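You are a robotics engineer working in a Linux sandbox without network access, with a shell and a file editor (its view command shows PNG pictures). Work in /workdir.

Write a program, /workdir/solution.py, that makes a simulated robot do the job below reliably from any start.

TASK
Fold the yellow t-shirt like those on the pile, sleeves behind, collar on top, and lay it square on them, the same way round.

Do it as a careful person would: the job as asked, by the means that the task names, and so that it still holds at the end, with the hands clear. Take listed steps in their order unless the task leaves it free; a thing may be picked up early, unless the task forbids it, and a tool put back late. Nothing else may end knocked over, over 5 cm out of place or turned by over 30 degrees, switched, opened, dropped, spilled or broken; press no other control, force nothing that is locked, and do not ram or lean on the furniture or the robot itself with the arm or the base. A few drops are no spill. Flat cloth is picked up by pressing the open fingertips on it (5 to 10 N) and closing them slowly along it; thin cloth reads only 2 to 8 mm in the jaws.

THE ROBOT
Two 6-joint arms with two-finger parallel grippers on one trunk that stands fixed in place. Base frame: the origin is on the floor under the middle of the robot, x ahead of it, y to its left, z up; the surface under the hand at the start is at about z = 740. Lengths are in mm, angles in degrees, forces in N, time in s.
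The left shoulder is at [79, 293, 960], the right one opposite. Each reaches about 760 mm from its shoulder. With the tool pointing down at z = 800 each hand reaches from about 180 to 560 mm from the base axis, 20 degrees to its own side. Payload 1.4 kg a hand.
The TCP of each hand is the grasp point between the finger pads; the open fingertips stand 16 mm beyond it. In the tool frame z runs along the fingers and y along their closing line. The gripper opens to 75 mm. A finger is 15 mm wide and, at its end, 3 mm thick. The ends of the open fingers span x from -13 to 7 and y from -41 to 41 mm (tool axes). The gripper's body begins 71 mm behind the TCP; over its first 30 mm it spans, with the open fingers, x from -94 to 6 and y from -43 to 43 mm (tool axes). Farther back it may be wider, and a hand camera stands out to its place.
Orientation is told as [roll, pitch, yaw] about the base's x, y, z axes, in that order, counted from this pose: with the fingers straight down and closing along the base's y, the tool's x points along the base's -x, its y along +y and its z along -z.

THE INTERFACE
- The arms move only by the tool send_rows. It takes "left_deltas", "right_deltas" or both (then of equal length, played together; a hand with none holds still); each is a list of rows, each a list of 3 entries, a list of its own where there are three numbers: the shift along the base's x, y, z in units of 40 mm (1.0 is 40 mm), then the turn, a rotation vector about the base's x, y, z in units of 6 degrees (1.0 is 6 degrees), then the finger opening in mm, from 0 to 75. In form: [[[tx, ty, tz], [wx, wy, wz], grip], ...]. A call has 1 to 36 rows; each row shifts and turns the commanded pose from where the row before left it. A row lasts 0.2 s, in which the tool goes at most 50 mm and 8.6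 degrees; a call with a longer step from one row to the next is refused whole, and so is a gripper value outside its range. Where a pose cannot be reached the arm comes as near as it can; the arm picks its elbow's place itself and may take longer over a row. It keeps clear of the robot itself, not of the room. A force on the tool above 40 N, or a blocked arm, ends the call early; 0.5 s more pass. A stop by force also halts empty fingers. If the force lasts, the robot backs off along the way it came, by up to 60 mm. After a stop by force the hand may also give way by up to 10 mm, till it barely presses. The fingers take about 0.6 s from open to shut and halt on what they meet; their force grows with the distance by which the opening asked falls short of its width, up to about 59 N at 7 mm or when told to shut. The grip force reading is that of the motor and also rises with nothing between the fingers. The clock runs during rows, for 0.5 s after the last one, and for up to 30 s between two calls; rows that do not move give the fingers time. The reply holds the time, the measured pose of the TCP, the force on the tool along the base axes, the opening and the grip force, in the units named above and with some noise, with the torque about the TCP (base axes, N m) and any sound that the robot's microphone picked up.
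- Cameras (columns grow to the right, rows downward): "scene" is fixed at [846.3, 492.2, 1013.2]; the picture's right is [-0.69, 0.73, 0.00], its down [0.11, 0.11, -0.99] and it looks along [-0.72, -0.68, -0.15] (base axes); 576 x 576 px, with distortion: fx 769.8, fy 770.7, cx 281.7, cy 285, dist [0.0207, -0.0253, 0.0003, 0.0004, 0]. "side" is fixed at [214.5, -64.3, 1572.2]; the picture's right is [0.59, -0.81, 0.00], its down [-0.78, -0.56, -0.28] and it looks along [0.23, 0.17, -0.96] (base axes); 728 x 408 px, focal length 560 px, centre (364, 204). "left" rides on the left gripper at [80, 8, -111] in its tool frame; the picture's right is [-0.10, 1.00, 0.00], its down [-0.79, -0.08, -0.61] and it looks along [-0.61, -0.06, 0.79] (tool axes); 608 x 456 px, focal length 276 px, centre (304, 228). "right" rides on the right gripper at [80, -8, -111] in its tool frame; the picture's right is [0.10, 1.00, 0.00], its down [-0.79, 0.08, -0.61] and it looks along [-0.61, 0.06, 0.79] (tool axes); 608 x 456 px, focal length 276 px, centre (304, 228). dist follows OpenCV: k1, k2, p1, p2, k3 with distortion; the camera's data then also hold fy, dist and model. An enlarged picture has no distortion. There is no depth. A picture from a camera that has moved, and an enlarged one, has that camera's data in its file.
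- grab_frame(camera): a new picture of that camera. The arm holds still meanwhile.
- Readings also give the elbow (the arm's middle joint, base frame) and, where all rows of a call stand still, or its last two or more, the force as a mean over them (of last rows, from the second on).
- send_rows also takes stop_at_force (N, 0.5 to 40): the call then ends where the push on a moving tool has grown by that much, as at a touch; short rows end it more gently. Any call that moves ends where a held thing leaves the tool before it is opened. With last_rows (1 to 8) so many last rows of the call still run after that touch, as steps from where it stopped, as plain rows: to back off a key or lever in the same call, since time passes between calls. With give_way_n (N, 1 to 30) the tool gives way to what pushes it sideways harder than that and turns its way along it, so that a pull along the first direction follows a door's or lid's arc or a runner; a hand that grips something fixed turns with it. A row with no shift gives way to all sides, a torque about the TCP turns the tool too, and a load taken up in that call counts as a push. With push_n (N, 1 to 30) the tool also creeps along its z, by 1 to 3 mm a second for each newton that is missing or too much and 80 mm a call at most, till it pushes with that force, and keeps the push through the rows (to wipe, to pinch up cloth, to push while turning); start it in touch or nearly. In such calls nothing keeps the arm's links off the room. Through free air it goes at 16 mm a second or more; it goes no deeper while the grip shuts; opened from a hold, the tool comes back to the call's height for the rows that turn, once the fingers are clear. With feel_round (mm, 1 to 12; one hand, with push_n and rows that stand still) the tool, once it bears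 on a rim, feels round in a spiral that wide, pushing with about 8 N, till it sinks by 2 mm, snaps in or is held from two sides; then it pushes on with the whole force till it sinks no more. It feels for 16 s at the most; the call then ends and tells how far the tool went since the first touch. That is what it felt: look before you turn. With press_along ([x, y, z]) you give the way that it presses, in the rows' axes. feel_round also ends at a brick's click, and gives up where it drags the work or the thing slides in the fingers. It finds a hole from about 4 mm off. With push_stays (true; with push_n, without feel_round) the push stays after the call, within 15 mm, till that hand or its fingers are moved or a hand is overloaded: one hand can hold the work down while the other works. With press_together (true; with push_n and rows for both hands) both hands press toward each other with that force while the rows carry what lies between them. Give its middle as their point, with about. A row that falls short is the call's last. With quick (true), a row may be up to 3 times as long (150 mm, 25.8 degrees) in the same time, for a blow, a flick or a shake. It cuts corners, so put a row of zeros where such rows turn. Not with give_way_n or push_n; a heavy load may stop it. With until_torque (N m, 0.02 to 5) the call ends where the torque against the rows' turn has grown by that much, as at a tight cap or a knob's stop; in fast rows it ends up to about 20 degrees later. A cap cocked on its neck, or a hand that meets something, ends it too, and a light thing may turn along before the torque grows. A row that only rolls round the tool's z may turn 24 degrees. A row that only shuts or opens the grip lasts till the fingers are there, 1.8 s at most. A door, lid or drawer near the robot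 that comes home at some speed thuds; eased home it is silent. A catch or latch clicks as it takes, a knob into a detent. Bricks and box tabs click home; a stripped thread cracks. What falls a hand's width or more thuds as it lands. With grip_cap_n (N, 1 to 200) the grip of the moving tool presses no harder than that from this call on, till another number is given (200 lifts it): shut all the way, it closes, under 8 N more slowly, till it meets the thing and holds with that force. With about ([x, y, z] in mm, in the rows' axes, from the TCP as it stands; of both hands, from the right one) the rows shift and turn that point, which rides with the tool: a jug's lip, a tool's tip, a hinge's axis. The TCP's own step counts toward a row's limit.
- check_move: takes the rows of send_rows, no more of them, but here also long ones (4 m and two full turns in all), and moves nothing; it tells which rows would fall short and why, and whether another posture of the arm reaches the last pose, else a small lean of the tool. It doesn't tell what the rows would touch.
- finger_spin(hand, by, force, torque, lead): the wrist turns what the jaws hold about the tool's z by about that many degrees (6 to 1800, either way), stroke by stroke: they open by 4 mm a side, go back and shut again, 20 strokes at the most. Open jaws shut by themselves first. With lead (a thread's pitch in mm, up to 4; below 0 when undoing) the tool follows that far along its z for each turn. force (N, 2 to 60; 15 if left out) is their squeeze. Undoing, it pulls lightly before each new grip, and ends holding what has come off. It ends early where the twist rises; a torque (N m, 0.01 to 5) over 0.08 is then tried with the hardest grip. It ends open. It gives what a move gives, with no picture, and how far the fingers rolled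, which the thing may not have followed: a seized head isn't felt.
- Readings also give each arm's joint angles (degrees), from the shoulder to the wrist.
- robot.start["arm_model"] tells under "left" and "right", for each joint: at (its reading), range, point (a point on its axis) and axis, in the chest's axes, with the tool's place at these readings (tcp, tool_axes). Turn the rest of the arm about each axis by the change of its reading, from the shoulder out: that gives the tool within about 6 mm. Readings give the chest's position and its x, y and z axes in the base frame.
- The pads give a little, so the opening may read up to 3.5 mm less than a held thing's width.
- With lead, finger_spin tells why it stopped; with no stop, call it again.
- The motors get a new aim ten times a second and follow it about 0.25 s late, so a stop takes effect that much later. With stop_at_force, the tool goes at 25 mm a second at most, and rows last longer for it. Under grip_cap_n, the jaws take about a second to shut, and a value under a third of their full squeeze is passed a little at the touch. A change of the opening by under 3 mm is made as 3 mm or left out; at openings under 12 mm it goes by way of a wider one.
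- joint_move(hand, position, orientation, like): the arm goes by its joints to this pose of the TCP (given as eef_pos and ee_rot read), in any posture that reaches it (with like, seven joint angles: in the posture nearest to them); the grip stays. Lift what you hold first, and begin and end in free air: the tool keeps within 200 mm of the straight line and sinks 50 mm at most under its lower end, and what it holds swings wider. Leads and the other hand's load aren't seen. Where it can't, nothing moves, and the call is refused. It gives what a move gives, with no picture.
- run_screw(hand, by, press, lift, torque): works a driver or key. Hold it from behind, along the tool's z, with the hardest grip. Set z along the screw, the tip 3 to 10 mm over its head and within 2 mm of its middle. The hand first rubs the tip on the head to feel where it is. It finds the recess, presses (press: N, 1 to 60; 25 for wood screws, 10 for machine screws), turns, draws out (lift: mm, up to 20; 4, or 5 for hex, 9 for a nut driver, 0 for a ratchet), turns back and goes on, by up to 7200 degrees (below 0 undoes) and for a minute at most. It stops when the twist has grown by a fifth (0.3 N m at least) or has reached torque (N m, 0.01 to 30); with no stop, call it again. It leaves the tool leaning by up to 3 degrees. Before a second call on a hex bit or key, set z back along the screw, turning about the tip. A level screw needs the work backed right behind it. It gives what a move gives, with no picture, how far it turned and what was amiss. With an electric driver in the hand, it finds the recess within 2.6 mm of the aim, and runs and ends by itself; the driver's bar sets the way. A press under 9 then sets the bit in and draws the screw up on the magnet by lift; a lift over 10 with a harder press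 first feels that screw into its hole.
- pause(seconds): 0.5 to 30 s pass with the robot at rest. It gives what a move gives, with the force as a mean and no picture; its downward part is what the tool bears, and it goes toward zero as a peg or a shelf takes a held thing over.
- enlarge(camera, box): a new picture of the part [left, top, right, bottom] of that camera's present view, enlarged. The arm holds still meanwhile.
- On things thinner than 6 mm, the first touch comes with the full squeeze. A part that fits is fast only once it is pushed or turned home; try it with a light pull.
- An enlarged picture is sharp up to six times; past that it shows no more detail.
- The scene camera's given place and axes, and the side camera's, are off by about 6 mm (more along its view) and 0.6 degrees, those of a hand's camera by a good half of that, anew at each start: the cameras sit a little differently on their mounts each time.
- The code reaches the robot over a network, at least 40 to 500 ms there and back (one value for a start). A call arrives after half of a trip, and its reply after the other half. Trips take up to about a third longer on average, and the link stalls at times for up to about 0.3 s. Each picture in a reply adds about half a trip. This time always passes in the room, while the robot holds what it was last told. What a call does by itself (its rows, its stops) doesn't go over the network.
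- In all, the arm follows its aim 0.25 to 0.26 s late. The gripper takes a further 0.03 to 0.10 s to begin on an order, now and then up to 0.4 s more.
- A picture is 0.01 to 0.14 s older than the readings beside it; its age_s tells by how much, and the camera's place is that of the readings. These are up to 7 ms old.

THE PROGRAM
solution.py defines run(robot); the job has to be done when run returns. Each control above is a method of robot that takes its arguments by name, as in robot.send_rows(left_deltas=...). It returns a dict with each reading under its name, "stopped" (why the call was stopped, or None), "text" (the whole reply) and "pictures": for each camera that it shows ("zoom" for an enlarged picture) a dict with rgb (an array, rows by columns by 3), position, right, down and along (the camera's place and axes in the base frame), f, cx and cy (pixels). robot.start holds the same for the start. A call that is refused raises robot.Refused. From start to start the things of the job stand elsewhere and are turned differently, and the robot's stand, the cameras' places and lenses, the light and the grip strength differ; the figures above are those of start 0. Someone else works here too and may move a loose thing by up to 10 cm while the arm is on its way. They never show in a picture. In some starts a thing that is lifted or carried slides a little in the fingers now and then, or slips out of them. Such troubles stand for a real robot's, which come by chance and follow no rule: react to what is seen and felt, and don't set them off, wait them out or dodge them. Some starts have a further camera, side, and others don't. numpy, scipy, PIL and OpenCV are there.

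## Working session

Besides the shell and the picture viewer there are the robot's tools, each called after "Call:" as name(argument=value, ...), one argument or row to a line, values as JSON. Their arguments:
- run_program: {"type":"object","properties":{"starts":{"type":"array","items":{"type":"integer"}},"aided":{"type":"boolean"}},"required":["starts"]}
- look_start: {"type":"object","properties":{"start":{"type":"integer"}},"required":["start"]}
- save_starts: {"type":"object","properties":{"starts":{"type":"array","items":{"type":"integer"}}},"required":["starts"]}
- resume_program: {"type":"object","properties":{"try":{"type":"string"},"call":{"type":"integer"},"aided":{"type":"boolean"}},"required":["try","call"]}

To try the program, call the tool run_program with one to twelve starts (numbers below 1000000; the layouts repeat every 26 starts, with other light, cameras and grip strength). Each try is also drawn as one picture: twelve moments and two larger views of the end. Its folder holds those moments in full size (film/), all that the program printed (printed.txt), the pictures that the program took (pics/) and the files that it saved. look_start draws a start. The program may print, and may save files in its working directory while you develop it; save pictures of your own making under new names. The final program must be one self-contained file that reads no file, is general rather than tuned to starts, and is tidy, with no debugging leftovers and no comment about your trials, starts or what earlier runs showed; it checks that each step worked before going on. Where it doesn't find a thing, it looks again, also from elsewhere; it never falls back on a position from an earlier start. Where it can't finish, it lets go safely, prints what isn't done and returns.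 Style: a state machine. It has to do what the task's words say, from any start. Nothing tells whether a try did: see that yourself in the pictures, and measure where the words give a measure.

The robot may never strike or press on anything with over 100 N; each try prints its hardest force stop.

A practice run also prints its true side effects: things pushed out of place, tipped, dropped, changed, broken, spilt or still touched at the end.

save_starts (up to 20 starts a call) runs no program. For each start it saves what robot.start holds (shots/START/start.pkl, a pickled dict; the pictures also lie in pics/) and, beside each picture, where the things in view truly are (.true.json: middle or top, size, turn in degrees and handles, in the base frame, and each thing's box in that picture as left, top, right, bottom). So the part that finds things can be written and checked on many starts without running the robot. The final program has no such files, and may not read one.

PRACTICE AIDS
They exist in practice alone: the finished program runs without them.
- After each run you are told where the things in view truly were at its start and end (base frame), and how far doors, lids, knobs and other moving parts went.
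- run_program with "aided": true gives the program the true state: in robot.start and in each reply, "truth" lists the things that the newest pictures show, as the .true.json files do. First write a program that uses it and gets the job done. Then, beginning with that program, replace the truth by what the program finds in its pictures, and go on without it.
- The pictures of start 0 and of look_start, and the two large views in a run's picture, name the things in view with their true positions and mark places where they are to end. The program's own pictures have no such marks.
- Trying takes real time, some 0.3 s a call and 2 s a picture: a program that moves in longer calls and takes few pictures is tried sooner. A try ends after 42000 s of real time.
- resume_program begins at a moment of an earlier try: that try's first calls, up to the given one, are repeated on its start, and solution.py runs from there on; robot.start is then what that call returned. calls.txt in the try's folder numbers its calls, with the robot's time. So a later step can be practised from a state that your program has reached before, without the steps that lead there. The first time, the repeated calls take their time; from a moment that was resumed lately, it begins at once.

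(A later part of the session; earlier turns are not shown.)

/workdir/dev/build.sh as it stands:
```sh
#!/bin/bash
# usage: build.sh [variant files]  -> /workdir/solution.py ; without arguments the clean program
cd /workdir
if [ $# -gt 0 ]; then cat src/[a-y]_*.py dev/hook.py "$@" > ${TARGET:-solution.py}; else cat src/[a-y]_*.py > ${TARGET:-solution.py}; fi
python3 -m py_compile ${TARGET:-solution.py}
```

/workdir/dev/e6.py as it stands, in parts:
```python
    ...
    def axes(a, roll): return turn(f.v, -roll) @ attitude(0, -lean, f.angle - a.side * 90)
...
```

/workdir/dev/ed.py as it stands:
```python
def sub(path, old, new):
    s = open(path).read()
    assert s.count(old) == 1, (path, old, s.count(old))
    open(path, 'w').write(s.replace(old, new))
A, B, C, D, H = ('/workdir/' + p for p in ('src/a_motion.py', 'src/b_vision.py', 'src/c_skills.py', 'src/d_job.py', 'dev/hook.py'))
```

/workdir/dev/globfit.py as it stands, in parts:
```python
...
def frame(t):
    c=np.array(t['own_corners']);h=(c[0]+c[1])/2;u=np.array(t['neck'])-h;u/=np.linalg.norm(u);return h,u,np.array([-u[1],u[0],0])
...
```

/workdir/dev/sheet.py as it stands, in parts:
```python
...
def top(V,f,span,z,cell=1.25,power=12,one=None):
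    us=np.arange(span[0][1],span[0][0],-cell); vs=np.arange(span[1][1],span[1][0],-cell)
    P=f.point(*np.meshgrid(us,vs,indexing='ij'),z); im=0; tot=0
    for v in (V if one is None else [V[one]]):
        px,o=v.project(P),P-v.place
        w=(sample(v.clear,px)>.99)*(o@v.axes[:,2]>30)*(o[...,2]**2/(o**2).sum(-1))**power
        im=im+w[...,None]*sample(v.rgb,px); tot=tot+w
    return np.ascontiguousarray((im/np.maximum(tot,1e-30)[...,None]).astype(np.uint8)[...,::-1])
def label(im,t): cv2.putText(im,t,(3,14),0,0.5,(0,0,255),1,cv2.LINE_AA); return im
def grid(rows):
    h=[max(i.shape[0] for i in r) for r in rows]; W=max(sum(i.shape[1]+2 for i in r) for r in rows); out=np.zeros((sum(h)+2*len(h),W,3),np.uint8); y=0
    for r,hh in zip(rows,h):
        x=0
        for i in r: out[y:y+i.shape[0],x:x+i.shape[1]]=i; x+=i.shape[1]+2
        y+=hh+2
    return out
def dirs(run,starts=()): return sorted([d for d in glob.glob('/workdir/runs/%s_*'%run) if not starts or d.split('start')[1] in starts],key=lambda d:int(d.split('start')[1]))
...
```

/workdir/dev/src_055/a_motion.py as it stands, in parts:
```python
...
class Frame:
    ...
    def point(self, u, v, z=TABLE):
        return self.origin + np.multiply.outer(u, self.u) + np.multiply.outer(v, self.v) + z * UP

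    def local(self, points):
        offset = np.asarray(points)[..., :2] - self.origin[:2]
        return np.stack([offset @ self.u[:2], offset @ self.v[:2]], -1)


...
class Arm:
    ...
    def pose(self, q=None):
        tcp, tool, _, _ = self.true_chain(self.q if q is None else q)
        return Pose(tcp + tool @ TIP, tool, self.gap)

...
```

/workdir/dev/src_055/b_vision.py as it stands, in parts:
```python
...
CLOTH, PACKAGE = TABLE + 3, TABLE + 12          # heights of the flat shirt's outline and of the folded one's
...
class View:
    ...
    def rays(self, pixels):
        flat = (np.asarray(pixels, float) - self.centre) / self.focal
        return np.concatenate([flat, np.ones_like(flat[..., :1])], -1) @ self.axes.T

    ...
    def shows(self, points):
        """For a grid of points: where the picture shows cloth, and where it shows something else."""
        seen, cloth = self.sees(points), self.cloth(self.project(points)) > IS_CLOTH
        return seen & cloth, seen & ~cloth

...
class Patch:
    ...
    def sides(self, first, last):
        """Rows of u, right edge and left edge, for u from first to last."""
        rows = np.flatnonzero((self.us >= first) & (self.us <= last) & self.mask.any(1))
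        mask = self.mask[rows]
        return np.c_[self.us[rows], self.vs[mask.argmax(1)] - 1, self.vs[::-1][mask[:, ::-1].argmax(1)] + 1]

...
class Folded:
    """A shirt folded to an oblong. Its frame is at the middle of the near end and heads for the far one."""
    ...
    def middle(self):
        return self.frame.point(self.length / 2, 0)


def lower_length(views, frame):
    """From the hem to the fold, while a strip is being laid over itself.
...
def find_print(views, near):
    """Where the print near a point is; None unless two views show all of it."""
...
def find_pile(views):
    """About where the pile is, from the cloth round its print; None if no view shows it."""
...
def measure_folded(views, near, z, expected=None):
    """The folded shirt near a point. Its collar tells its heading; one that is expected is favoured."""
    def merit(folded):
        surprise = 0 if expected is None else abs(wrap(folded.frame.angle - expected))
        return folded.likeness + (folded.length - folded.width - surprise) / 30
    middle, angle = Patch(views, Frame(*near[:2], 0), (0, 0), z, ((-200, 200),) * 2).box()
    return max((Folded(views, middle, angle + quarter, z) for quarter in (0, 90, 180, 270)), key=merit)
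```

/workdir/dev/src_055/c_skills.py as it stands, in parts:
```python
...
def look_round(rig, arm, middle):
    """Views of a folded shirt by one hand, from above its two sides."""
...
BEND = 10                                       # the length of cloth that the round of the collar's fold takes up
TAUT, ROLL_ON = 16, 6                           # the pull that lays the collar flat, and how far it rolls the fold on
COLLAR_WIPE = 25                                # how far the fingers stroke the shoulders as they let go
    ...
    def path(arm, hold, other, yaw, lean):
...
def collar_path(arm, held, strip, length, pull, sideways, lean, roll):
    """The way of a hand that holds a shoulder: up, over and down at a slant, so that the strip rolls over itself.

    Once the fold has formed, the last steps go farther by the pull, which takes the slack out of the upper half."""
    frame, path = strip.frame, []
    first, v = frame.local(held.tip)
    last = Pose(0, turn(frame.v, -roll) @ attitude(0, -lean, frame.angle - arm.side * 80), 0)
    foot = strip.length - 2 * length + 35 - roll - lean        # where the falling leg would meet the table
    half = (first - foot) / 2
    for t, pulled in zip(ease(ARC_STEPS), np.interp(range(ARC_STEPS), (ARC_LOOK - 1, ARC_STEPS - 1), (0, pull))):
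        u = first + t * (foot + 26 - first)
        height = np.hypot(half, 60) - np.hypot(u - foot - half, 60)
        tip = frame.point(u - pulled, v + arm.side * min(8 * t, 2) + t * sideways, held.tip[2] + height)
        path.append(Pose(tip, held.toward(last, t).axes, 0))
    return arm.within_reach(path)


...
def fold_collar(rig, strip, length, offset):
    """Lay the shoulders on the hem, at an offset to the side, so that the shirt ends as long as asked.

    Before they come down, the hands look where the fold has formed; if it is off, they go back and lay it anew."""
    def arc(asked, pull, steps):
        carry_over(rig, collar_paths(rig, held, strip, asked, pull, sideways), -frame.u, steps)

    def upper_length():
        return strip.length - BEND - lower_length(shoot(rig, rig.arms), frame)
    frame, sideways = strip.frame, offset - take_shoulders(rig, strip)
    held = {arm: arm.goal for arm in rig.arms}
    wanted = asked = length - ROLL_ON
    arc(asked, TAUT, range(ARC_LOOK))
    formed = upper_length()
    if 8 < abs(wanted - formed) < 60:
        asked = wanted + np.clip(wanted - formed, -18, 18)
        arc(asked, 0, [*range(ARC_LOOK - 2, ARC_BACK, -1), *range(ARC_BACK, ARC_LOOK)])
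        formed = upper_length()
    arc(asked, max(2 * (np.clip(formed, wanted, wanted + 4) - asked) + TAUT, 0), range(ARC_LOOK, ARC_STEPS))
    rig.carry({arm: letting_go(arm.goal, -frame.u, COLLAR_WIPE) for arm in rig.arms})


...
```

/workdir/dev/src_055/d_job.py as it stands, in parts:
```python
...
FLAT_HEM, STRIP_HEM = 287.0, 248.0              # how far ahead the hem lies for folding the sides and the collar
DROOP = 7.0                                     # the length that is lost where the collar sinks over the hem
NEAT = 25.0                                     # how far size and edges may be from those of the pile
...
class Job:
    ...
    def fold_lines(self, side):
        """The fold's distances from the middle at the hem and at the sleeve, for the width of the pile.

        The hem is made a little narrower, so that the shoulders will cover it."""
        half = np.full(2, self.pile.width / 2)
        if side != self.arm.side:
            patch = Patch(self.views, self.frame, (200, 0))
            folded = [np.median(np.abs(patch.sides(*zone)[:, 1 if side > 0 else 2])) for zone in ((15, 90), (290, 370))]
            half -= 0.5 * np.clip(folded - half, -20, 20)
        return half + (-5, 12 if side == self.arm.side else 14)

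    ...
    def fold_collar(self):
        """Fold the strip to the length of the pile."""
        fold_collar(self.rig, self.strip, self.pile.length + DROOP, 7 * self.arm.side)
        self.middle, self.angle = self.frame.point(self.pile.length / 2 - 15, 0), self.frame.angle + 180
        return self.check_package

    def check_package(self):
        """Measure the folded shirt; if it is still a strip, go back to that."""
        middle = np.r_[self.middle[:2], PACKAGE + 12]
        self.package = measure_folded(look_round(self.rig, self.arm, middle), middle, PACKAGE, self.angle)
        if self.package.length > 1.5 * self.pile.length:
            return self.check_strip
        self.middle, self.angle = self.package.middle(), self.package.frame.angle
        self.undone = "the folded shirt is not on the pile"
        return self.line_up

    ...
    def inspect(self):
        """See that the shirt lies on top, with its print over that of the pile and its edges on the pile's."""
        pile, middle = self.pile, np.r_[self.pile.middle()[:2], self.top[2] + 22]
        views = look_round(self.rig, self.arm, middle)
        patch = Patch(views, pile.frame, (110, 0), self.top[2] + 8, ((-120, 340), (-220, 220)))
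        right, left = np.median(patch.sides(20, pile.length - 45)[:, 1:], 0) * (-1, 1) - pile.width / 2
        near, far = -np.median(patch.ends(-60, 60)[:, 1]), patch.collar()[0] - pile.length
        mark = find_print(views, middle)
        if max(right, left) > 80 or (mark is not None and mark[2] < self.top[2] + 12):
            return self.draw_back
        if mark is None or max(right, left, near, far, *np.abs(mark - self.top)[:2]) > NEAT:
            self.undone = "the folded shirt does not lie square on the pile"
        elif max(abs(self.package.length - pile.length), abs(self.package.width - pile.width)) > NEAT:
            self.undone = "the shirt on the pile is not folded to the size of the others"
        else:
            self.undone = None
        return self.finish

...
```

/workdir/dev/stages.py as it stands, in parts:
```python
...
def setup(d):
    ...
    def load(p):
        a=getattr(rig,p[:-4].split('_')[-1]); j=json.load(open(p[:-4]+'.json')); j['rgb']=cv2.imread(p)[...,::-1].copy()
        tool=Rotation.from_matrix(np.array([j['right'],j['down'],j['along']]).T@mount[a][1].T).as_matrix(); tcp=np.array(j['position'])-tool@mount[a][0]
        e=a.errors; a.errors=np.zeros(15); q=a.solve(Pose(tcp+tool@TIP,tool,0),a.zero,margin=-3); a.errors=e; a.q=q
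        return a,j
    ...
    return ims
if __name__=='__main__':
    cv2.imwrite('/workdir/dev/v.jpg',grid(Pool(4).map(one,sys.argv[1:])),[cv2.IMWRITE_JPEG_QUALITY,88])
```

View /workdir/dev/v.jpg

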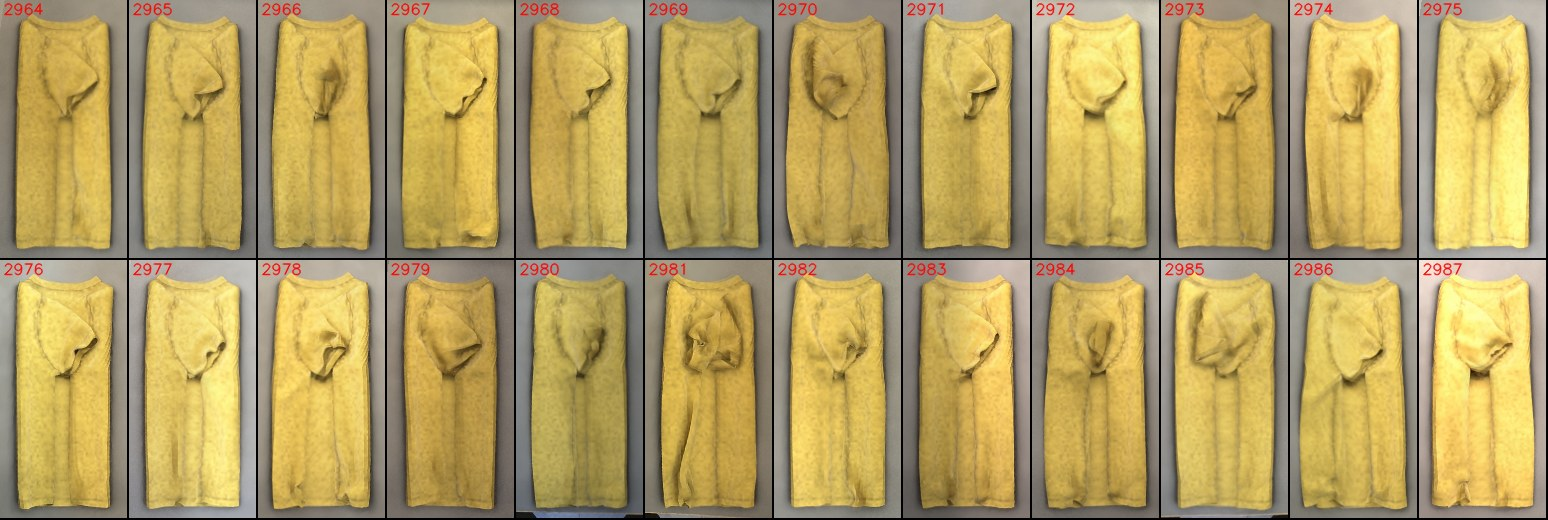

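```bash
cd /workdir; cat > dev/t42.py <<'EOF'
"""lateral offsets seen close by during the collar fold against the outcome (clean runs)"""
import sys; sys.path.insert(0,'/workdir/dev')
from stages import *
def edge(view,frame,us,z):
    vs=np.arange(40,140.); cloth,bare=view.shows(frame.point(*np.meshgrid(us,view.arm.side*vs,indexing='ij'),z))
    cloth=cv2.morphologyEx(cloth.astype(np.uint8),cv2.MORPH_OPEN,np.ones((1,5),np.uint8))
    return np.median(vs[::-1][cloth[:,::-1].argmax(1)])
def prof(d):
    P,pairs,get=setup(d); last=max(k for k,p in enumerate(P) if 'left' in p)
    z=lambda p:json.load(open(p[:-4]+'.json'))['position'][2]
    high=[k for k in range(last) if 'left' in P[k] and z(P[k])>1000][-1]
    V=pairs(P[high-2:high+2]); s=Folded(V,np.array([468,0,740.]),0,CLOTH,300); f=s.frame
    _,r,l=np.median(s.patch.sides(s.length-65,s.length-35),0); _,r0,l0=np.median(s.patch.sides(15,60),0)
    C=pairs(P[high+2:high+4]); c=[edge(v,f,np.arange(s.length-65,s.length-35,3),CLOTH) for v in C]
    W=pairs(P[last:last+2]); e=[edge(v,f,np.arange(15,60,3),CLOTH) for v in W]; tips=[f.local(v.arm.pose(v.q).tip) for v in W]
    R=[p for p in P[last+2:] if z(p)>1010]; V=get(R[4:8]); aims=[(v.place,v.rays([304,120])/np.linalg.norm(v.rays([304,120]))) for v in V]
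    m=np.mean([p+r_*(775-p[2])/r_[2] for p,r_ in aims],0); pk=measure_folded(V,m,PACKAGE); S=pk.patch.sides(pk.length-80,pk.length-50); w=np.median(S[:,2]-S[:,1])
    out=w-(l-r+l0-r0)/2
    row=[(c[0]-c[1]-l-r)/2,(e[0]-e[1])/2,(l0+r0)/2,(tips[0][1]+tips[1][1])/2,tips[0][0]-tips[1][0],e[0]+e[1]-l0+r0,f.angle,out]
    return d[-4:],np.array(row),[label(top([v],f,((-30,260),(-140,140)),743,1.3),d[-4:]) for v in W]
if __name__=='__main__':
    R=Pool(4).map(prof,[d for run in sys.argv[1:] for d in dirs(run)]); A=np.array([r[1] for r in R])
    print('close shoulder shift | close hem mid | far hem mid | tips mid | tips du | width diff | angle | outcome')
    for n,w,_ in R: print(n,w)
    print(A.mean(0),A.std(0)); print(np.corrcoef(A.T)[-1].round(2).tolist()); np.save('/tmp/A.npy',A)
    ims=[i for r in R if r[0] in ('2985','2984','2973','2966') for i in r[2]]; cv2.imwrite('/workdir/dev/v.jpg',grid([ims[k:k+4] for k in range(0,len(ims),4)]),[cv2.IMWRITE_JPEG_QUALITY,88])
EOF
python3 dev/t42.py 055 057
```

```text
close shoulder shift | close hem mid | far hem mid | tips mid | tips du | width diff | angle | outcome
2964 [   1.5    4.0    0.0   -5.7    0.8   -4.0    3.1   13.0]
2965 [  -1.5    1.5   -1.0   -6.4    1.6   -5.0    1.6   20.0]
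2966 [   4.0    1.0    0.0   -5.8   -1.3   -2.0    1.2   16.0]
2967 [   0.5    1.5   -1.0   -6.0    0.4   -1.0   -0.0   -1.0]
2968 [   1.2   -2.5   -3.0   -6.5    1.4  -11.0   -0.8    9.0]
2969 [   1.2   -3.5   -4.0   -5.8   -0.7   -5.0    2.5    2.0]
2970 [   3.5   -3.0   -3.0   -5.4   -1.2  -12.0    1.8   15.0]
2971 [   0.0   -0.5    0.0   -5.7    0.7   -5.0   -2.0   11.0]
2972 [   0.5   -2.0   -1.0   -6.5    1.6   -6.0    2.0   16.0]
2973 [   0.0   -1.0   -1.0   -6.2   -2.3   -2.0    1.9   29.0]
2974 [   0.8   -1.5   -2.0   -6.7    1.2   -5.0    2.3   13.0]
2975 [   1.2    4.0    1.0   -5.6    3.4   -6.0    2.5   16.0]
2976 [  -1.2    1.0   -1.0   -7.3   -0.9   -2.0   -1.2    5.0]
2977 [  -1.8    2.0    0.0   -4.8   -2.0   -4.0    3.4   17.0]
2978 [   0.8    4.0    0.0   -3.6   -1.4   -2.0    0.1   19.0]
2979 [  -3.5   -0.5    0.0   -5.9    0.7   -1.0    2.0   16.0]
2980 [   1.0   -0.5   -2.0   -7.0    2.0   -3.0    1.3   15.0]
2981 [   2.8    2.0   -1.0   -5.7    3.8   -6.0    3.6   21.0]
2982 [   0.5    2.0    0.0   -7.3    1.1   -2.0    1.3   19.0]
2983 [  -3.5   -4.5   -1.0   -4.8    1.8   -7.0    0.1   13.0]
2984 [   0.0   -0.5   -1.0   -7.6    1.1   -5.0   -0.0    2.0]
2985 [  -2.8   -2.0    0.0   -6.4    3.0    4.0   -1.7   28.0]
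2986 [  -5.0   -5.5    0.0   -4.8   -3.0  -17.0    0.0   11.0]
2987 [  -3.8   -2.5   -1.0   -6.1    0.6   -1.0    0.2   18.0]
[  -0.1   -0.3   -0.9   -6.0    0.5   -4.6    1.0   14.3] [   2.3    2.6    1.2    0.9    1.7    4.1    1.5    7.2]
[-0.09, 0.13, 0.36, 0.16, 0.13, 0.27, 0.2, 1.0]
```

View /workdir/dev/v.jpg

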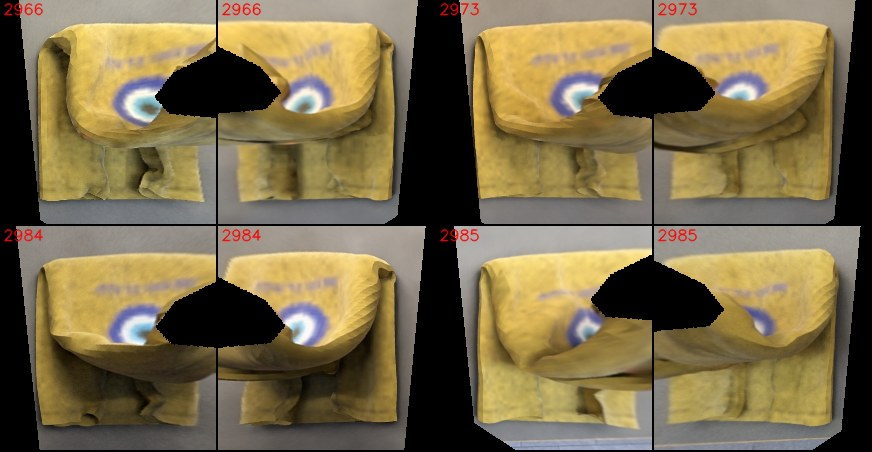

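```bash
cd /workdir; cat > dev/t43.py <<'EOF'
"""collar fold of clean runs: hand places at the look, number of checks, and pictures"""
import sys; sys.path.insert(0,'/workdir/dev')
from stages import *
def prof(d):
    P,pairs,get=setup(d); last=max(k for k,p in enumerate(P) if 'left' in p)
    z=lambda p:json.load(open(p[:-4]+'.json'))['position'][2]
    high=[k for k in range(last) if 'left' in P[k] and z(P[k])>1000][-1]
    V=pairs(P[high-2:high+2]); s=Folded(V,np.array([468,0,740.]),0,CLOTH,300); f=s.frame
    lows=[lower_length(pairs(P[k:k+2]),f) for k in range(high+4,last+1,2)]
    W=pairs(P[last:last+2]); po=[v.arm.pose(v.q) for v in W]
    calls=''.join(l.split()[-1][0] for l in open(d+'/calls.txt') if l.strip()); g=[k for k,c in enumerate(calls) if c=='g']
    R=[p for p in P[last+2:] if z(p)>1010]; V=get(R[4:8]); aims=[(v.place,v.rays([304,120])/np.linalg.norm(v.rays([304,120]))) for v in V]
    m=np.mean([p+r_*(775-p[2])/r_[2] for p,r_ in aims],0); pk=measure_folded(V,m,PACKAGE,0); pr=find_print(V,m); pu=np.nan if pr is None else pk.frame.local(pr)[0]
    return '%s hem %.0f S%.0f low %s u %s z %s roll %s %s -> L %.0f like %.1f print-end %.0f'%(d[-4:],f.origin[0],s.length,[int(x) for x in lows],[int(f.local(p.tip)[0]) for p in po],[int(p.tip[2]-740) for p in po],[int(np.degrees(np.arcsin(p.axes[:,2]@f.u))) for p in po],calls[g[last+1]+1:g[last+2]],pk.length,pk.likeness,pk.length-pu),[label(np.ascontiguousarray(v.rgb[20:280,130:480,::-1]),d[-4:]) for v in W]
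if __name__=='__main__':
    R=Pool(4).map(prof,[d for run in sys.argv[2:] for d in dirs(run)])
    for r in R: print(r[0])
    ims=[i for r in R if r[0][:4] in sys.argv[1].split(',') for i in r[1]]; cv2.imwrite('/workdir/dev/v.jpg',grid([ims[k:k+4] for k in range(0,len(ims),4)]),[cv2.IMWRITE_JPEG_QUALITY,88])
EOF
python3 dev/t43.py 2975,2978,2971,2977 055 057
```

```text
2964 hem 259 S443 low [215] u [99, 98] z [80, 89] roll [13, 14] csscscsp -> L 220 like 1.0 print-end 115
2965 hem 257 S441 low [212] u [92, 90] z [88, 85] roll [14, 14] csscscsp -> L 226 like 2.0 print-end 116
2966 hem 260 S446 low [212] u [99, 101] z [87, 86] roll [14, 14] csscscsp -> L 228 like 2.4 print-end 117
2967 hem 260 S437 low [218] u [94, 93] z [77, 84] roll [14, 14] csscscsp -> L 213 like 1.2 print-end 119
2968 hem 259 S440 low [217] u [97, 96] z [83, 84] roll [13, 14] csscscsp -> L 216 like 1.8 print-end 118
2969 hem 259 S441 low [212] u [92, 93] z [82, 86] roll [13, 14] csscscsp -> L 220 like 0.6 print-end 115
2970 hem 256 S443 low [224] u [102, 103] z [87, 95] roll [14, 14] csscscsp -> L 216 like -0.6 print-end 116
2971 hem 256 S445 low [213] u [101, 100] z [87, 86] roll [14, 14] csscscsp -> L 216 like 1.8 print-end 117
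2972 hem 257 S445 low [221] u [95, 94] z [85, 80] roll [14, 14] csscscsp -> L 218 like 0.7 print-end 118
2973 hem 257 S447 low [211] u [97, 99] z [84, 87] roll [14, 14] ccsscscsp -> L 220 like 1.3 print-end 115
2974 hem 259 S444 low [212] u [101, 99] z [84, 89] roll [14, 14] csscscsp -> L 222 like 2.0 print-end 119
2975 hem 257 S444 low [203, 218] u [127, 124] z [78, 85] roll [14, 14] csscscsp -> L 199 like 2.0 print-end 90
2976 hem 256 S441 low [208] u [95, 96] z [80, 83] roll [14, 14] csscscsp -> L 219 like 1.5 print-end 113
2977 hem 260 S443 low [211] u [98, 100] z [83, 88] roll [14, 14] csscscsp -> L 226 like 1.5 print-end 115
2978 hem 257 S447 low [204, 220] u [132, 133] z [84, 85] roll [14, 14] csscscsp -> L 203 like 2.0 print-end 92
2979 hem 256 S441 low [209] u [92, 91] z [81, 82] roll [14, 14] csscscsp -> L 221 like 2.3 print-end 114
2980 hem 259 S445 low [202, 215] u [127, 125] z [84, 81] roll [14, 14] csscscsp -> L 225 like 2.4 print-end 114
2981 hem 256 S444 low [209, 219] u [117, 113] z [87, 93] roll [14, 14] csscscsp -> L 226 like 1.3 print-end 114
2982 hem 257 S448 low [211, 228] u [125, 124] z [84, 79] roll [14, 14] csscscsp -> L 220 like 0.1 print-end 119
2983 hem 259 S443 low [208, 216] u [119, 118] z [86, 81] roll [14, 14] csscscsp -> L 219 like 0.8 print-end 115
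2984 hem 259 S440 low [204] u [92, 91] z [83, 87] roll [14, 14] ccsscscsp -> L 224 like 1.9 print-end 112
2985 hem 261 S448 low [196, 205] u [120, 117] z [82, 84] roll [14, 14] ccsscscsp -> L 232 like 1.4 print-end 112
2986 hem 258 S440 low [225, 213] u [78, 81] z [102, 88] roll [11, 11] ccsscscsp -> L 220 like 0.7 print-end 117
2987 hem 257 S445 low [204, 212] u [112, 111] z [87, 78] roll [14, 14] csscscsp -> L 218 like 0.0 print-end 113
```

View /workdir/dev/v.jpg

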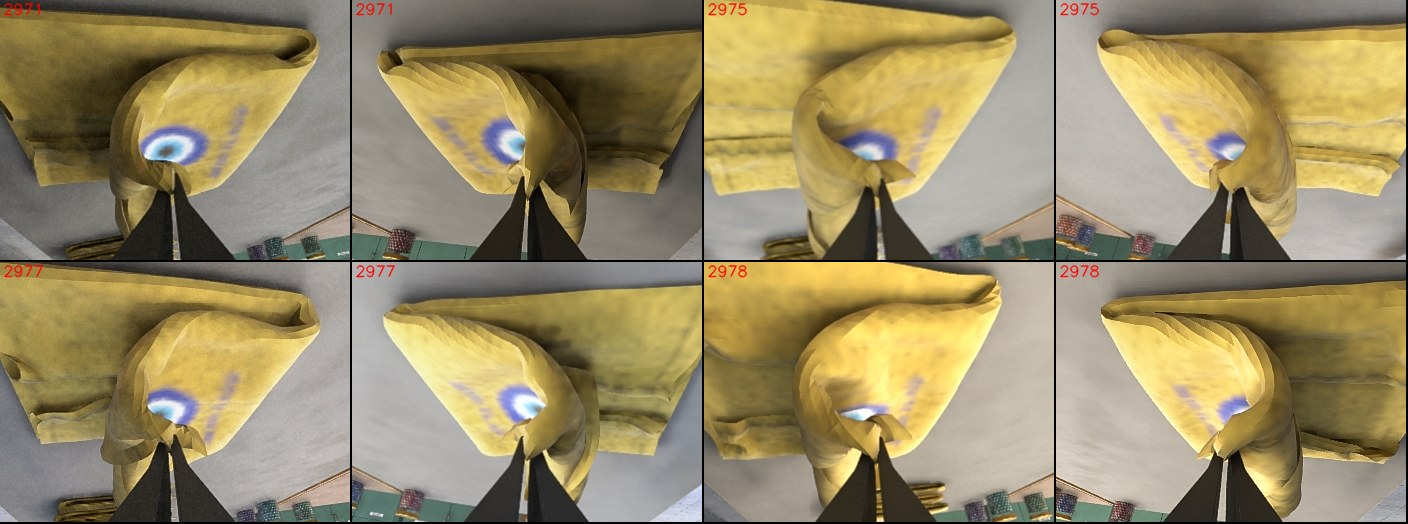

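```bash
cd /workdir; cat > /tmp/e.py <<'EOF'
import sys; sys.path.insert(0,'/workdir/dev')
from ed import *
sub(C,"TAUT, ROLL_ON = 16, 6 ","TAUT, ROLL_ON = 26, 6 ")
sub(C,"2 * length + 35 - roll - lean","2 * length + 45 - roll - lean")
sub(C,"if 8 < abs(wanted - formed) < 60:","if 14 < abs(wanted - formed) < 60:")
sub(C,"np.clip(wanted - formed, -18, 18)","np.clip(wanted - formed, -14, 14)")
sub(C,"np.clip(formed, wanted, wanted + 4)","np.clip(formed, wanted - 2, wanted + 7)")
sub(D,"DROOP = 7.0  ","DROOP = 12.0 ")
sub(D,"half + (-5, 12 if side == self.arm.side else 14)","half + (-7, 15 if side == self.arm.side else 17)")
sub(D,"self.pile.length + DROOP, 7 * self.arm.side","self.pile.length + DROOP, 6 * self.arm.side")
sub(D,"""        self.package = measure_folded(look_round(self.rig, self.arm, middle), middle, PACKAGE, self.angle)
        if self.package.length > 1.5 * self.pile.length:
            return self.check_strip
        self.middle, self.angle = self.package.middle(), self.package.frame.angle
""","""        views = look_round(self.rig, self.arm, middle)
        self.package = package = measure_folded(views, middle, PACKAGE, self.angle)
        if package.length > 1.5 * self.pile.length:
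            return self.check_strip
        mark = find_print(views, np.r_[package.middle()[:2], PACKAGE + 12])
        if mark is not None:                    # a collar that has curled back falls open when the shirt is lifted
            beyond_print = self.pile.length - self.pile.frame.local(self.top)[0]
            package.length = max(package.length, package.frame.local(mark)[0] + beyond_print)
        self.middle, self.angle = package.middle(), package.frame.angle
""")
EOF
python3 /tmp/e.py; grep -n -A22 "^def fold_collar" src/c_skills.py; cat > /tmp/t.py <<'EOF'
import sys; sys.path.insert(0,'/workdir/dev')
from stages import *
def f(d):
    P,pairs,get=setup(d); B=get(P[-9:-5]); E=get(P[-4:]); m=find_print(B,np.r_[find_pile(E)[:2],802]); p=measure_folded(B,m,m[2]-5); return round(p.length-p.frame.local(m)[0])
print(Pool(4).map(f,dirs('057')))
EOF
python3 /tmp/t.py
```

```text
331:def fold_collar(rig, strip, length, offset):
332-    """Lay the shoulders on the hem, at an offset to the side, so that the shirt ends as long as asked.
333-
334-    Before they come down, the hands look where the fold has formed; if it is off, they go back and lay it anew."""
335-    def arc(asked, pull, steps):
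336-        carry_over(rig, collar_paths(rig, held, strip, asked, pull, sideways), -frame.u, steps)
337-
338-    def upper_length():
339-        return strip.length - BEND - lower_length(shoot(rig, rig.arms), frame)
340-    frame, sideways = strip.frame, offset - take_shoulders(rig, strip)
341-    held = {arm: arm.goal for arm in rig.arms}
342-    wanted = asked = length - ROLL_ON
343-    arc(asked, TAUT, range(ARC_LOOK))
344-    formed = upper_length()
345-    if 14 < abs(wanted - formed) < 60:
346-        asked = wanted + np.clip(wanted - formed, -14, 14)
347-        arc(asked, 0, [*range(ARC_LOOK - 2, ARC_BACK, -1), *range(ARC_BACK, ARC_LOOK)])
348-        formed = upper_length()
349-    arc(asked, max(2 * (np.clip(formed, wanted - 2, wanted + 7) - asked) + TAUT, 0), range(ARC_LOOK, ARC_STEPS))
350-    rig.carry({arm: letting_go(arm.goal, -frame.u, COLLAR_WIPE) for arm in rig.arms})
351-
352-
353-def leaning(arm, frame, tip, pitch, lean):
[119, 120, 119, 119, 120, 121, 120, 118, 120, 122, 118, 120]
```

```bash
cd /workdir; cat > /tmp/e.py <<'EOF'
import sys; sys.path.insert(0,'/workdir/dev')
from ed import *
sub(D,"beyond_print = self.pile.length - self.pile.frame.local(self.top)[0]\n","beyond_print = self.pile.length - self.pile.frame.local(self.top)[0] - DROOP / 2\n")
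EOF
python3 /tmp/e.py; dev/build.sh dev/v0.py; python3 dev/dry.py 3 2>&1 | tail -3; rm -rf runs/052_*
```

```text
The shirt lies folded on the pile.
dry 3 sim 232 s, real 10 s
```

Call:
run_program(
  starts=[2975,2978,2985,2984,2983,2981,2971,2973,2986,2980,2970,2987],
  aided=true,
)

```text
start 2975: the program ran to its end; ended at 429 s after 271 calls; force stops 0; side effects: none; picture: runs/059_start2975/film.png
truly, at the start (base frame, mm): yellow t-shirt middle [465.0, 112.0, 742.0], its own corners (two of the hem, then the upper outer ends) [[192.0, 28.0, 742.0], [298.0, 344.0, 742.0], [654.0, 315.0, 743.0], [493.0, -164.0, 743.0]], the middle of its top edge [657.0, 48.0, 742.0], 100% lying open; folded yellow t-shirt middle [384.0, -370.0, 792.0], turned -81.0 degrees; folded yellow t-shirt middle [390.0, -371.0, 771.0], turned -79.0 degrees; folded yellow t-shirt middle [395.0, -364.0, 750.0], turned -82.0 degrees
truly, at the end (base frame, mm): yellow t-shirt middle [370.0, -376.0, 815.0], its own corners (two of the hem, then the upper outer ends) [[440.0, -340.0, 812.0], [447.0, -388.0, 812.0], [364.0, -341.0, 814.0], [396.0, -415.0, 820.0]], the middle of its top edge [490.0, -363.0, 804.0], 28% lying open; folded yellow t-shirt middle [384.0, -370.0, 792.0], turned -81.0 degrees; folded yellow t-shirt middle [390.0, -371.0, 771.0], turned -79.0 degrees; folded yellow t-shirt middle [395.0, -364.0, 750.0], turned -82.0 degrees
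The shirt lies folded on the pile.

start 2978: the program ran to its end; ended at 354 s after 296 calls; force stops 0; side effects: none; picture: runs/059_start2978/film.png
truly, at the start (base frame, mm): yellow t-shirt middle [513.0, 156.0, 742.0], its own corners (two of the hem, then the upper outer ends) [[299.0, -33.0, 742.0], [266.0, 298.0, 742.0], [602.0, 418.0, 743.0], [652.0, -84.0, 743.0]], the middle of its top edge [715.0, 176.0, 742.0], 100% lying open; folded yellow t-shirt middle [519.0, -361.0, 792.0], turned -97.0 degrees; folded yellow t-shirt middle [522.0, -372.0, 771.0], turned -95.0 degrees; folded yellow t-shirt middle [528.0, -369.0, 750.0], turned -98.0 degrees
truly, at the end (base frame, mm): yellow t-shirt middle [504.0, -358.0, 814.0], its own corners (two of the hem, then the upper outer ends) [[592.0, -334.0, 811.0], [576.0, -418.0, 812.0], [524.0, -327.0, 810.0], [532.0, -398.0, 814.0]], the middle of its top edge [616.0, -366.0, 804.0], 30% lying open; folded yellow t-shirt middle [519.0, -361.0, 792.0], turned -96.0 degrees; folded yellow t-shirt middle [522.0, -372.0, 771.0], turned -95.0 degrees; folded yellow t-shirt middle [528.0, -369.0, 750.0], turned -98.0 degrees
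The shirt lies folded on the pile.

start 2985: the program ran to its end; ended at 434 s after 288 calls; force stops 0; side effects: none; picture: runs/059_start2985/film.png
truly, at the start (base frame, mm): yellow t-shirt middle [533.0, -136.0, 742.0], its own corners (two of the hem, then the upper outer ends) [[299.0, -299.0, 742.0], [305.0, 34.0, 742.0], [651.0, 114.0, 742.0], [644.0, -390.0, 743.0]], the middle of its top edge [736.0, -140.0, 742.0], 100% lying open
truly, at the end (base frame, mm): yellow t-shirt middle [385.0, -546.0, 815.0], its own corners (two of the hem, then the upper outer ends) [[458.0, -505.0, 811.0], [449.0, -570.0, 820.0], [400.0, -532.0, 807.0], [412.0, -569.0, 820.0]], the middle of its top edge [498.0, -557.0, 804.0], 28% lying open; folded yellow t-shirt middle [405.0, -559.0, 792.0], turned -95.0 degrees; folded yellow t-shirt middle [408.0, -568.0, 771.0], turned -95.0 degrees; folded yellow t-shirt middle [414.0, -564.0, 750.0], turned -98.0 degrees
The shirt lies folded on the pile.

start 2984: the program ran to its end; ended at 328 s after 273 calls; force stops 0; side effects: none; picture: runs/059_start2984/film.png
truly, at the start (base frame, mm): yellow t-shirt middle [455.0, 21.0, 742.0], its own corners (two of the hem, then the upper outer ends) [[230.0, -153.0, 742.0], [218.0, 180.0, 742.0], [561.0, 278.0, 743.0], [579.0, -227.0, 743.0]], the middle of its top edge [658.0, 29.0, 742.0], 100% lying open; folded yellow t-shirt middle [406.0, -447.0, 792.0], turned -90.0 degrees; folded yellow t-shirt middle [412.0, -454.0, 771.0], turned -89.0 degrees; folded yellow t-shirt middle [415.0, -449.0, 750.0], turned -92.0 degrees
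truly, at the end (base frame, mm): yellow t-shirt middle [393.0, -448.0, 815.0], its own corners (two of the hem, then the upper outer ends) [[462.0, -422.0, 811.0], [459.0, -492.0, 815.0], [410.0, -418.0, 811.0], [435.0, -492.0, 823.0]], the middle of its top edge [509.0, -449.0, 804.0], 29% lying open; folded yellow t-shirt middle [406.0, -447.0, 792.0], turned -90.0 degrees; folded yellow t-shirt middle [412.0, -454.0, 771.0], turned -89.0 degrees; folded yellow t-shirt middle [415.0, -449.0, 750.0], turned -92.0 degrees
The shirt lies folded on the pile.

start 2983: the program ran to its end; ended at 333 s after 277 calls; force stops 0; side effects: none; picture: runs/059_start2983/film.png
truly, at the start (base frame, mm): yellow t-shirt middle [496.0, -42.0, 742.0], its own corners (two of the hem, then the upper outer ends) [[243.0, -173.0, 742.0], [291.0, 156.0, 742.0], [646.0, 191.0, 743.0], [573.0, -308.0, 743.0]], the middle of its top edge [697.0, -71.0, 742.0], 100% lying open; folded yellow t-shirt middle [491.0, -580.0, 792.0], turned -74.0 degrees; folded yellow t-shirt middle [497.0, -584.0, 771.0], turned -73.0 degrees; folded yellow t-shirt middle [501.0, -575.0, 750.0], turned -76.0 degrees
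truly, at the end (base frame, mm): yellow t-shirt middle [478.0, -596.0, 818.0], its own corners (two of the hem, then the upper outer ends) [[567.0, -539.0, 812.0], [572.0, -602.0, 814.0], [482.0, -639.0, 813.0], [464.0, -546.0, 822.0]], the middle of its top edge [576.0, -553.0, 810.0], 29% lying open; folded yellow t-shirt middle [492.0, -584.0, 792.0], turned -72.0 degrees; folded yellow t-shirt middle [497.0, -584.0, 771.0], turned -73.0 degrees; folded yellow t-shirt middle [501.0, -575.0, 750.0], turned -76.0 degrees
Not done: the folded shirt does not lie square on the pile.

start 2981: the program ran to its end; ended at 403 s after 371 calls; force stops 0; side effects: none; picture: runs/059_start2981/film.png
truly, at the start (base frame, mm): yellow t-shirt middle [503.0, 83.0, 742.0], its own corners (two of the hem, then the upper outer ends) [[287.0, -103.0, 742.0], [258.0, 229.0, 742.0], [596.0, 344.0, 743.0], [639.0, -159.0, 743.0]], the middle of its top edge [705.0, 100.0, 742.0], 100% lying open; folded yellow t-shirt middle [433.0, -355.0, 792.0], turned -112.0 degrees; folded yellow t-shirt middle [432.0, -362.0, 771.0], turned -111.0 degrees; folded yellow t-shirt middle [439.0, -357.0, 750.0], turned -114.0 degrees
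truly, at the end (base frame, mm): yellow t-shirt middle [417.0, -349.0, 814.0], its own corners (two of the hem, then the upper outer ends) [[515.0, -348.0, 812.0], [454.0, -469.0, 811.0], [431.0, -308.0, 812.0], [453.0, -382.0, 814.0]], the middle of its top edge [519.0, -395.0, 804.0], 28% lying open; folded yellow t-shirt middle [433.0, -355.0, 792.0], turned -112.0 degrees; folded yellow t-shirt middle [432.0, -362.0, 771.0], turned -111.0 degrees; folded yellow t-shirt middle [439.0, -357.0, 750.0], turned -114.0 degrees
Trouble in lay_on: the jaws do not hold all layers of the shirt
The shirt lies folded on the pile.

start 2971: the program ran to its end; ended at 376 s after 300 calls; force stops 0; side effects: none; picture: runs/059_start2971/film.png
truly, at the start (base frame, mm): yellow t-shirt middle [489.0, -36.0, 742.0], its own corners (two of the hem, then the upper outer ends) [[241.0, -177.0, 742.0], [276.0, 154.0, 742.0], [630.0, 203.0, 743.0], [577.0, -299.0, 743.0]], the middle of its top edge [691.0, -57.0, 742.0], 100% lying open; folded yellow t-shirt middle [344.0, -413.0, 792.0], turned -75.0 degrees; folded yellow t-shirt middle [351.0, -417.0, 771.0], turned -74.0 degrees; folded yellow t-shirt middle [355.0, -407.0, 750.0], turned -77.0 degrees
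truly, at the end (base frame, mm): yellow t-shirt middle [339.0, -421.0, 815.0], its own corners (two of the hem, then the upper outer ends) [[419.0, -377.0, 812.0], [427.0, -432.0, 812.0], [348.0, -375.0, 811.0], [386.0, -460.0, 823.0]], the middle of its top edge [445.0, -387.0, 804.0], 27% lying open; folded yellow t-shirt middle [344.0, -413.0, 792.0], turned -75.0 degrees; folded yellow t-shirt middle [351.0, -417.0, 771.0], turned -74.0 degrees; folded yellow t-shirt middle [355.0, -407.0, 750.0], turned -77.0 degrees
The shirt lies folded on the pile.

start 2973: the program ran to its end; ended at 435 s after 304 calls; force stops 0; side effects: none; picture: runs/059_start2973/film.png
truly, at the start (base frame, mm): yellow t-shirt middle [453.0, 81.0, 742.0], its own corners (two of the hem, then the upper outer ends) [[289.0, -152.0, 742.0], [179.0, 163.0, 742.0], [479.0, 357.0, 743.0], [644.0, -120.0, 743.0]], the middle of its top edge [644.0, 148.0, 742.0], 100% lying open; folded yellow t-shirt middle [415.0, -348.0, 792.0], turned -107.0 degrees; folded yellow t-shirt middle [415.0, -359.0, 771.0], turned -106.0 degrees; folded yellow t-shirt middle [422.0, -353.0, 750.0], turned -108.0 degrees
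truly, at the end (base frame, mm): yellow t-shirt middle [397.0, -343.0, 814.0], its own corners (two of the hem, then the upper outer ends) [[500.0, -330.0, 812.0], [474.0, -398.0, 818.0], [416.0, -297.0, 811.0], [414.0, -389.0, 818.0]], the middle of its top edge [500.0, -371.0, 804.0], 28% lying open; folded yellow t-shirt middle [415.0, -348.0, 792.0], turned -107.0 degrees; folded yellow t-shirt middle [415.0, -359.0, 771.0], turned -106.0 degrees; folded yellow t-shirt middle [422.0, -353.0, 750.0], turned -108.0 degrees
The shirt lies folded on the pile.

start 2986: the program ran to its end; ended at 340 s after 312 calls; force stops 0; side effects: none; picture: runs/059_start2986/film.png
truly, at the start (base frame, mm): yellow t-shirt middle [418.0, 43.0, 742.0], its own corners (two of the hem, then the upper outer ends) [[196.0, -136.0, 742.0], [178.0, 197.0, 742.0], [519.0, 302.0, 743.0], [547.0, -202.0, 743.0]], the middle of its top edge [621.0, 55.0, 742.0], 100% lying open; folded yellow t-shirt middle [481.0, -471.0, 792.0], turned -107.0 degrees; folded yellow t-shirt middle [482.0, -482.0, 771.0], turned -106.0 degrees; folded yellow t-shirt middle [488.0, -475.0, 750.0], turned -108.0 degrees
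truly, at the end (base frame, mm): yellow t-shirt middle [467.0, -469.0, 815.0], its own corners (two of the hem, then the upper outer ends) [[568.0, -462.0, 813.0], [537.0, -546.0, 815.0], [444.0, -442.0, 808.0], [481.0, -502.0, 816.0]], the middle of its top edge [579.0, -495.0, 804.0], 29% lying open; folded yellow t-shirt middle [481.0, -471.0, 792.0], turned -107.0 degrees; folded yellow t-shirt middle [482.0, -482.0, 771.0], turned -106.0 degrees; folded yellow t-shirt middle [488.0, -475.0, 750.0], turned -108.0 degrees
The shirt lies folded on the pile.

start 2980: the program ran to its end; ended at 645 s after 437 calls; force stops 0; side effects: none; picture: runs/059_start2980/film.png
truly, at the start (base frame, mm): yellow t-shirt middle [520.0, 83.0, 742.0], its own corners (two of the hem, then the upper outer ends) [[281.0, -73.0, 742.0], [297.0, 260.0, 742.0], [646.0, 329.0, 743.0], [623.0, -175.0, 743.0]], the middle of its top edge [723.0, 73.0, 742.0], 100% lying open; folded yellow t-shirt middle [421.0, -392.0, 792.0], turned -121.0 degrees; folded yellow t-shirt middle [418.0, -396.0, 771.0], turned -120.0 degrees; folded yellow t-shirt middle [426.0, -394.0, 750.0], turned -122.0 degrees
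truly, at the end (base frame, mm): yellow t-shirt middle [407.0, -379.0, 817.0], its own corners (two of the hem, then the upper outer ends) [[494.0, -395.0, 812.0], [457.0, -451.0, 818.0], [440.0, -355.0, 811.0], [412.0, -436.0, 826.0]], the middle of its top edge [500.0, -441.0, 804.0], 27% lying open; folded yellow t-shirt middle [421.0, -393.0, 792.0], turned -121.0 degrees; folded yellow t-shirt middle [418.0, -396.0, 771.0], turned -120.0 degrees; folded yellow t-shirt middle [426.0, -394.0, 750.0], turned -122.0 degrees
Trouble in lay_on: the jaws do not hold all layers of the shirt
Trouble in lay_on: the jaws do not hold all layers of the shirt
The shirt lies folded on the pile.

start 2970: the program ran to its end; ended at 384 s after 344 calls; force stops 0; side effects: none; picture: runs/059_start2970/film.png
truly, at the start (base frame, mm): yellow t-shirt middle [476.0, 107.0, 742.0], its own corners (two of the hem, then the upper outer ends) [[298.0, -116.0, 742.0], [208.0, 204.0, 742.0], [517.0, 381.0, 743.0], [655.0, -105.0, 743.0]], the middle of its top edge [671.0, 162.0, 742.0], 100% lying open; folded yellow t-shirt middle [319.0, -292.0, 792.0], turned -79.0 degrees; folded yellow t-shirt middle [325.0, -293.0, 771.0], turned -78.0 degrees; folded yellow t-shirt middle [329.0, -286.0, 750.0], turned -81.0 degrees
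truly, at the end (base frame, mm): yellow t-shirt middle [302.0, -291.0, 816.0], its own corners (two of the hem, then the upper outer ends) [[386.0, -228.0, 812.0], [402.0, -311.0, 810.0], [308.0, -258.0, 809.0], [258.0, -250.0, 811.0]], the middle of its top edge [409.0, -280.0, 808.0], 28% lying open; folded yellow t-shirt middle [319.0, -293.0, 792.0], turned -79.0 degrees; folded yellow t-shirt middle [325.0, -293.0, 771.0], turned -78.0 degrees; folded yellow t-shirt middle [329.0, -286.0, 750.0], turned -81.0 degrees
Trouble in lay_on: the jaws do not hold all layers of the shirt
The shirt lies folded on the pile.

start 2987: the program ran to its end; ended at 384 s after 333 calls; force stops 0; side effects: none; picture: runs/059_start2987/film.png
truly, at the start (base frame, mm): yellow t-shirt middle [487.0, -98.0, 742.0], its own corners (two of the hem, then the upper outer ends) [[237.0, -235.0, 742.0], [277.0, 95.0, 742.0], [631.0, 139.0, 743.0], [571.0, -362.0, 743.0]], the middle of its top edge [688.0, -122.0, 742.0], 100% lying open; folded yellow t-shirt middle [507.0, -489.0, 792.0], turned -118.0 degrees; folded yellow t-shirt middle [504.0, -492.0, 771.0], turned -117.0 degrees; folded yellow t-shirt middle [512.0, -490.0, 750.0], turned -120.0 degrees
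truly, at the end (base frame, mm): yellow t-shirt middle [495.0, -476.0, 817.0], its own corners (two of the hem, then the upper outer ends) [[592.0, -482.0, 818.0], [545.0, -542.0, 816.0], [494.0, -468.0, 807.0], [491.0, -481.0, 820.0]], the middle of its top edge [587.0, -530.0, 804.0], 28% lying open; folded yellow t-shirt middle [507.0, -489.0, 792.0], turned -118.0 degrees; folded yellow t-shirt middle [504.0, -492.0, 771.0], turned -117.0 degrees; folded yellow t-shirt middle [512.0, -490.0, 750.0], turned -120.0 degrees
The shirt lies folded on the pile.
```

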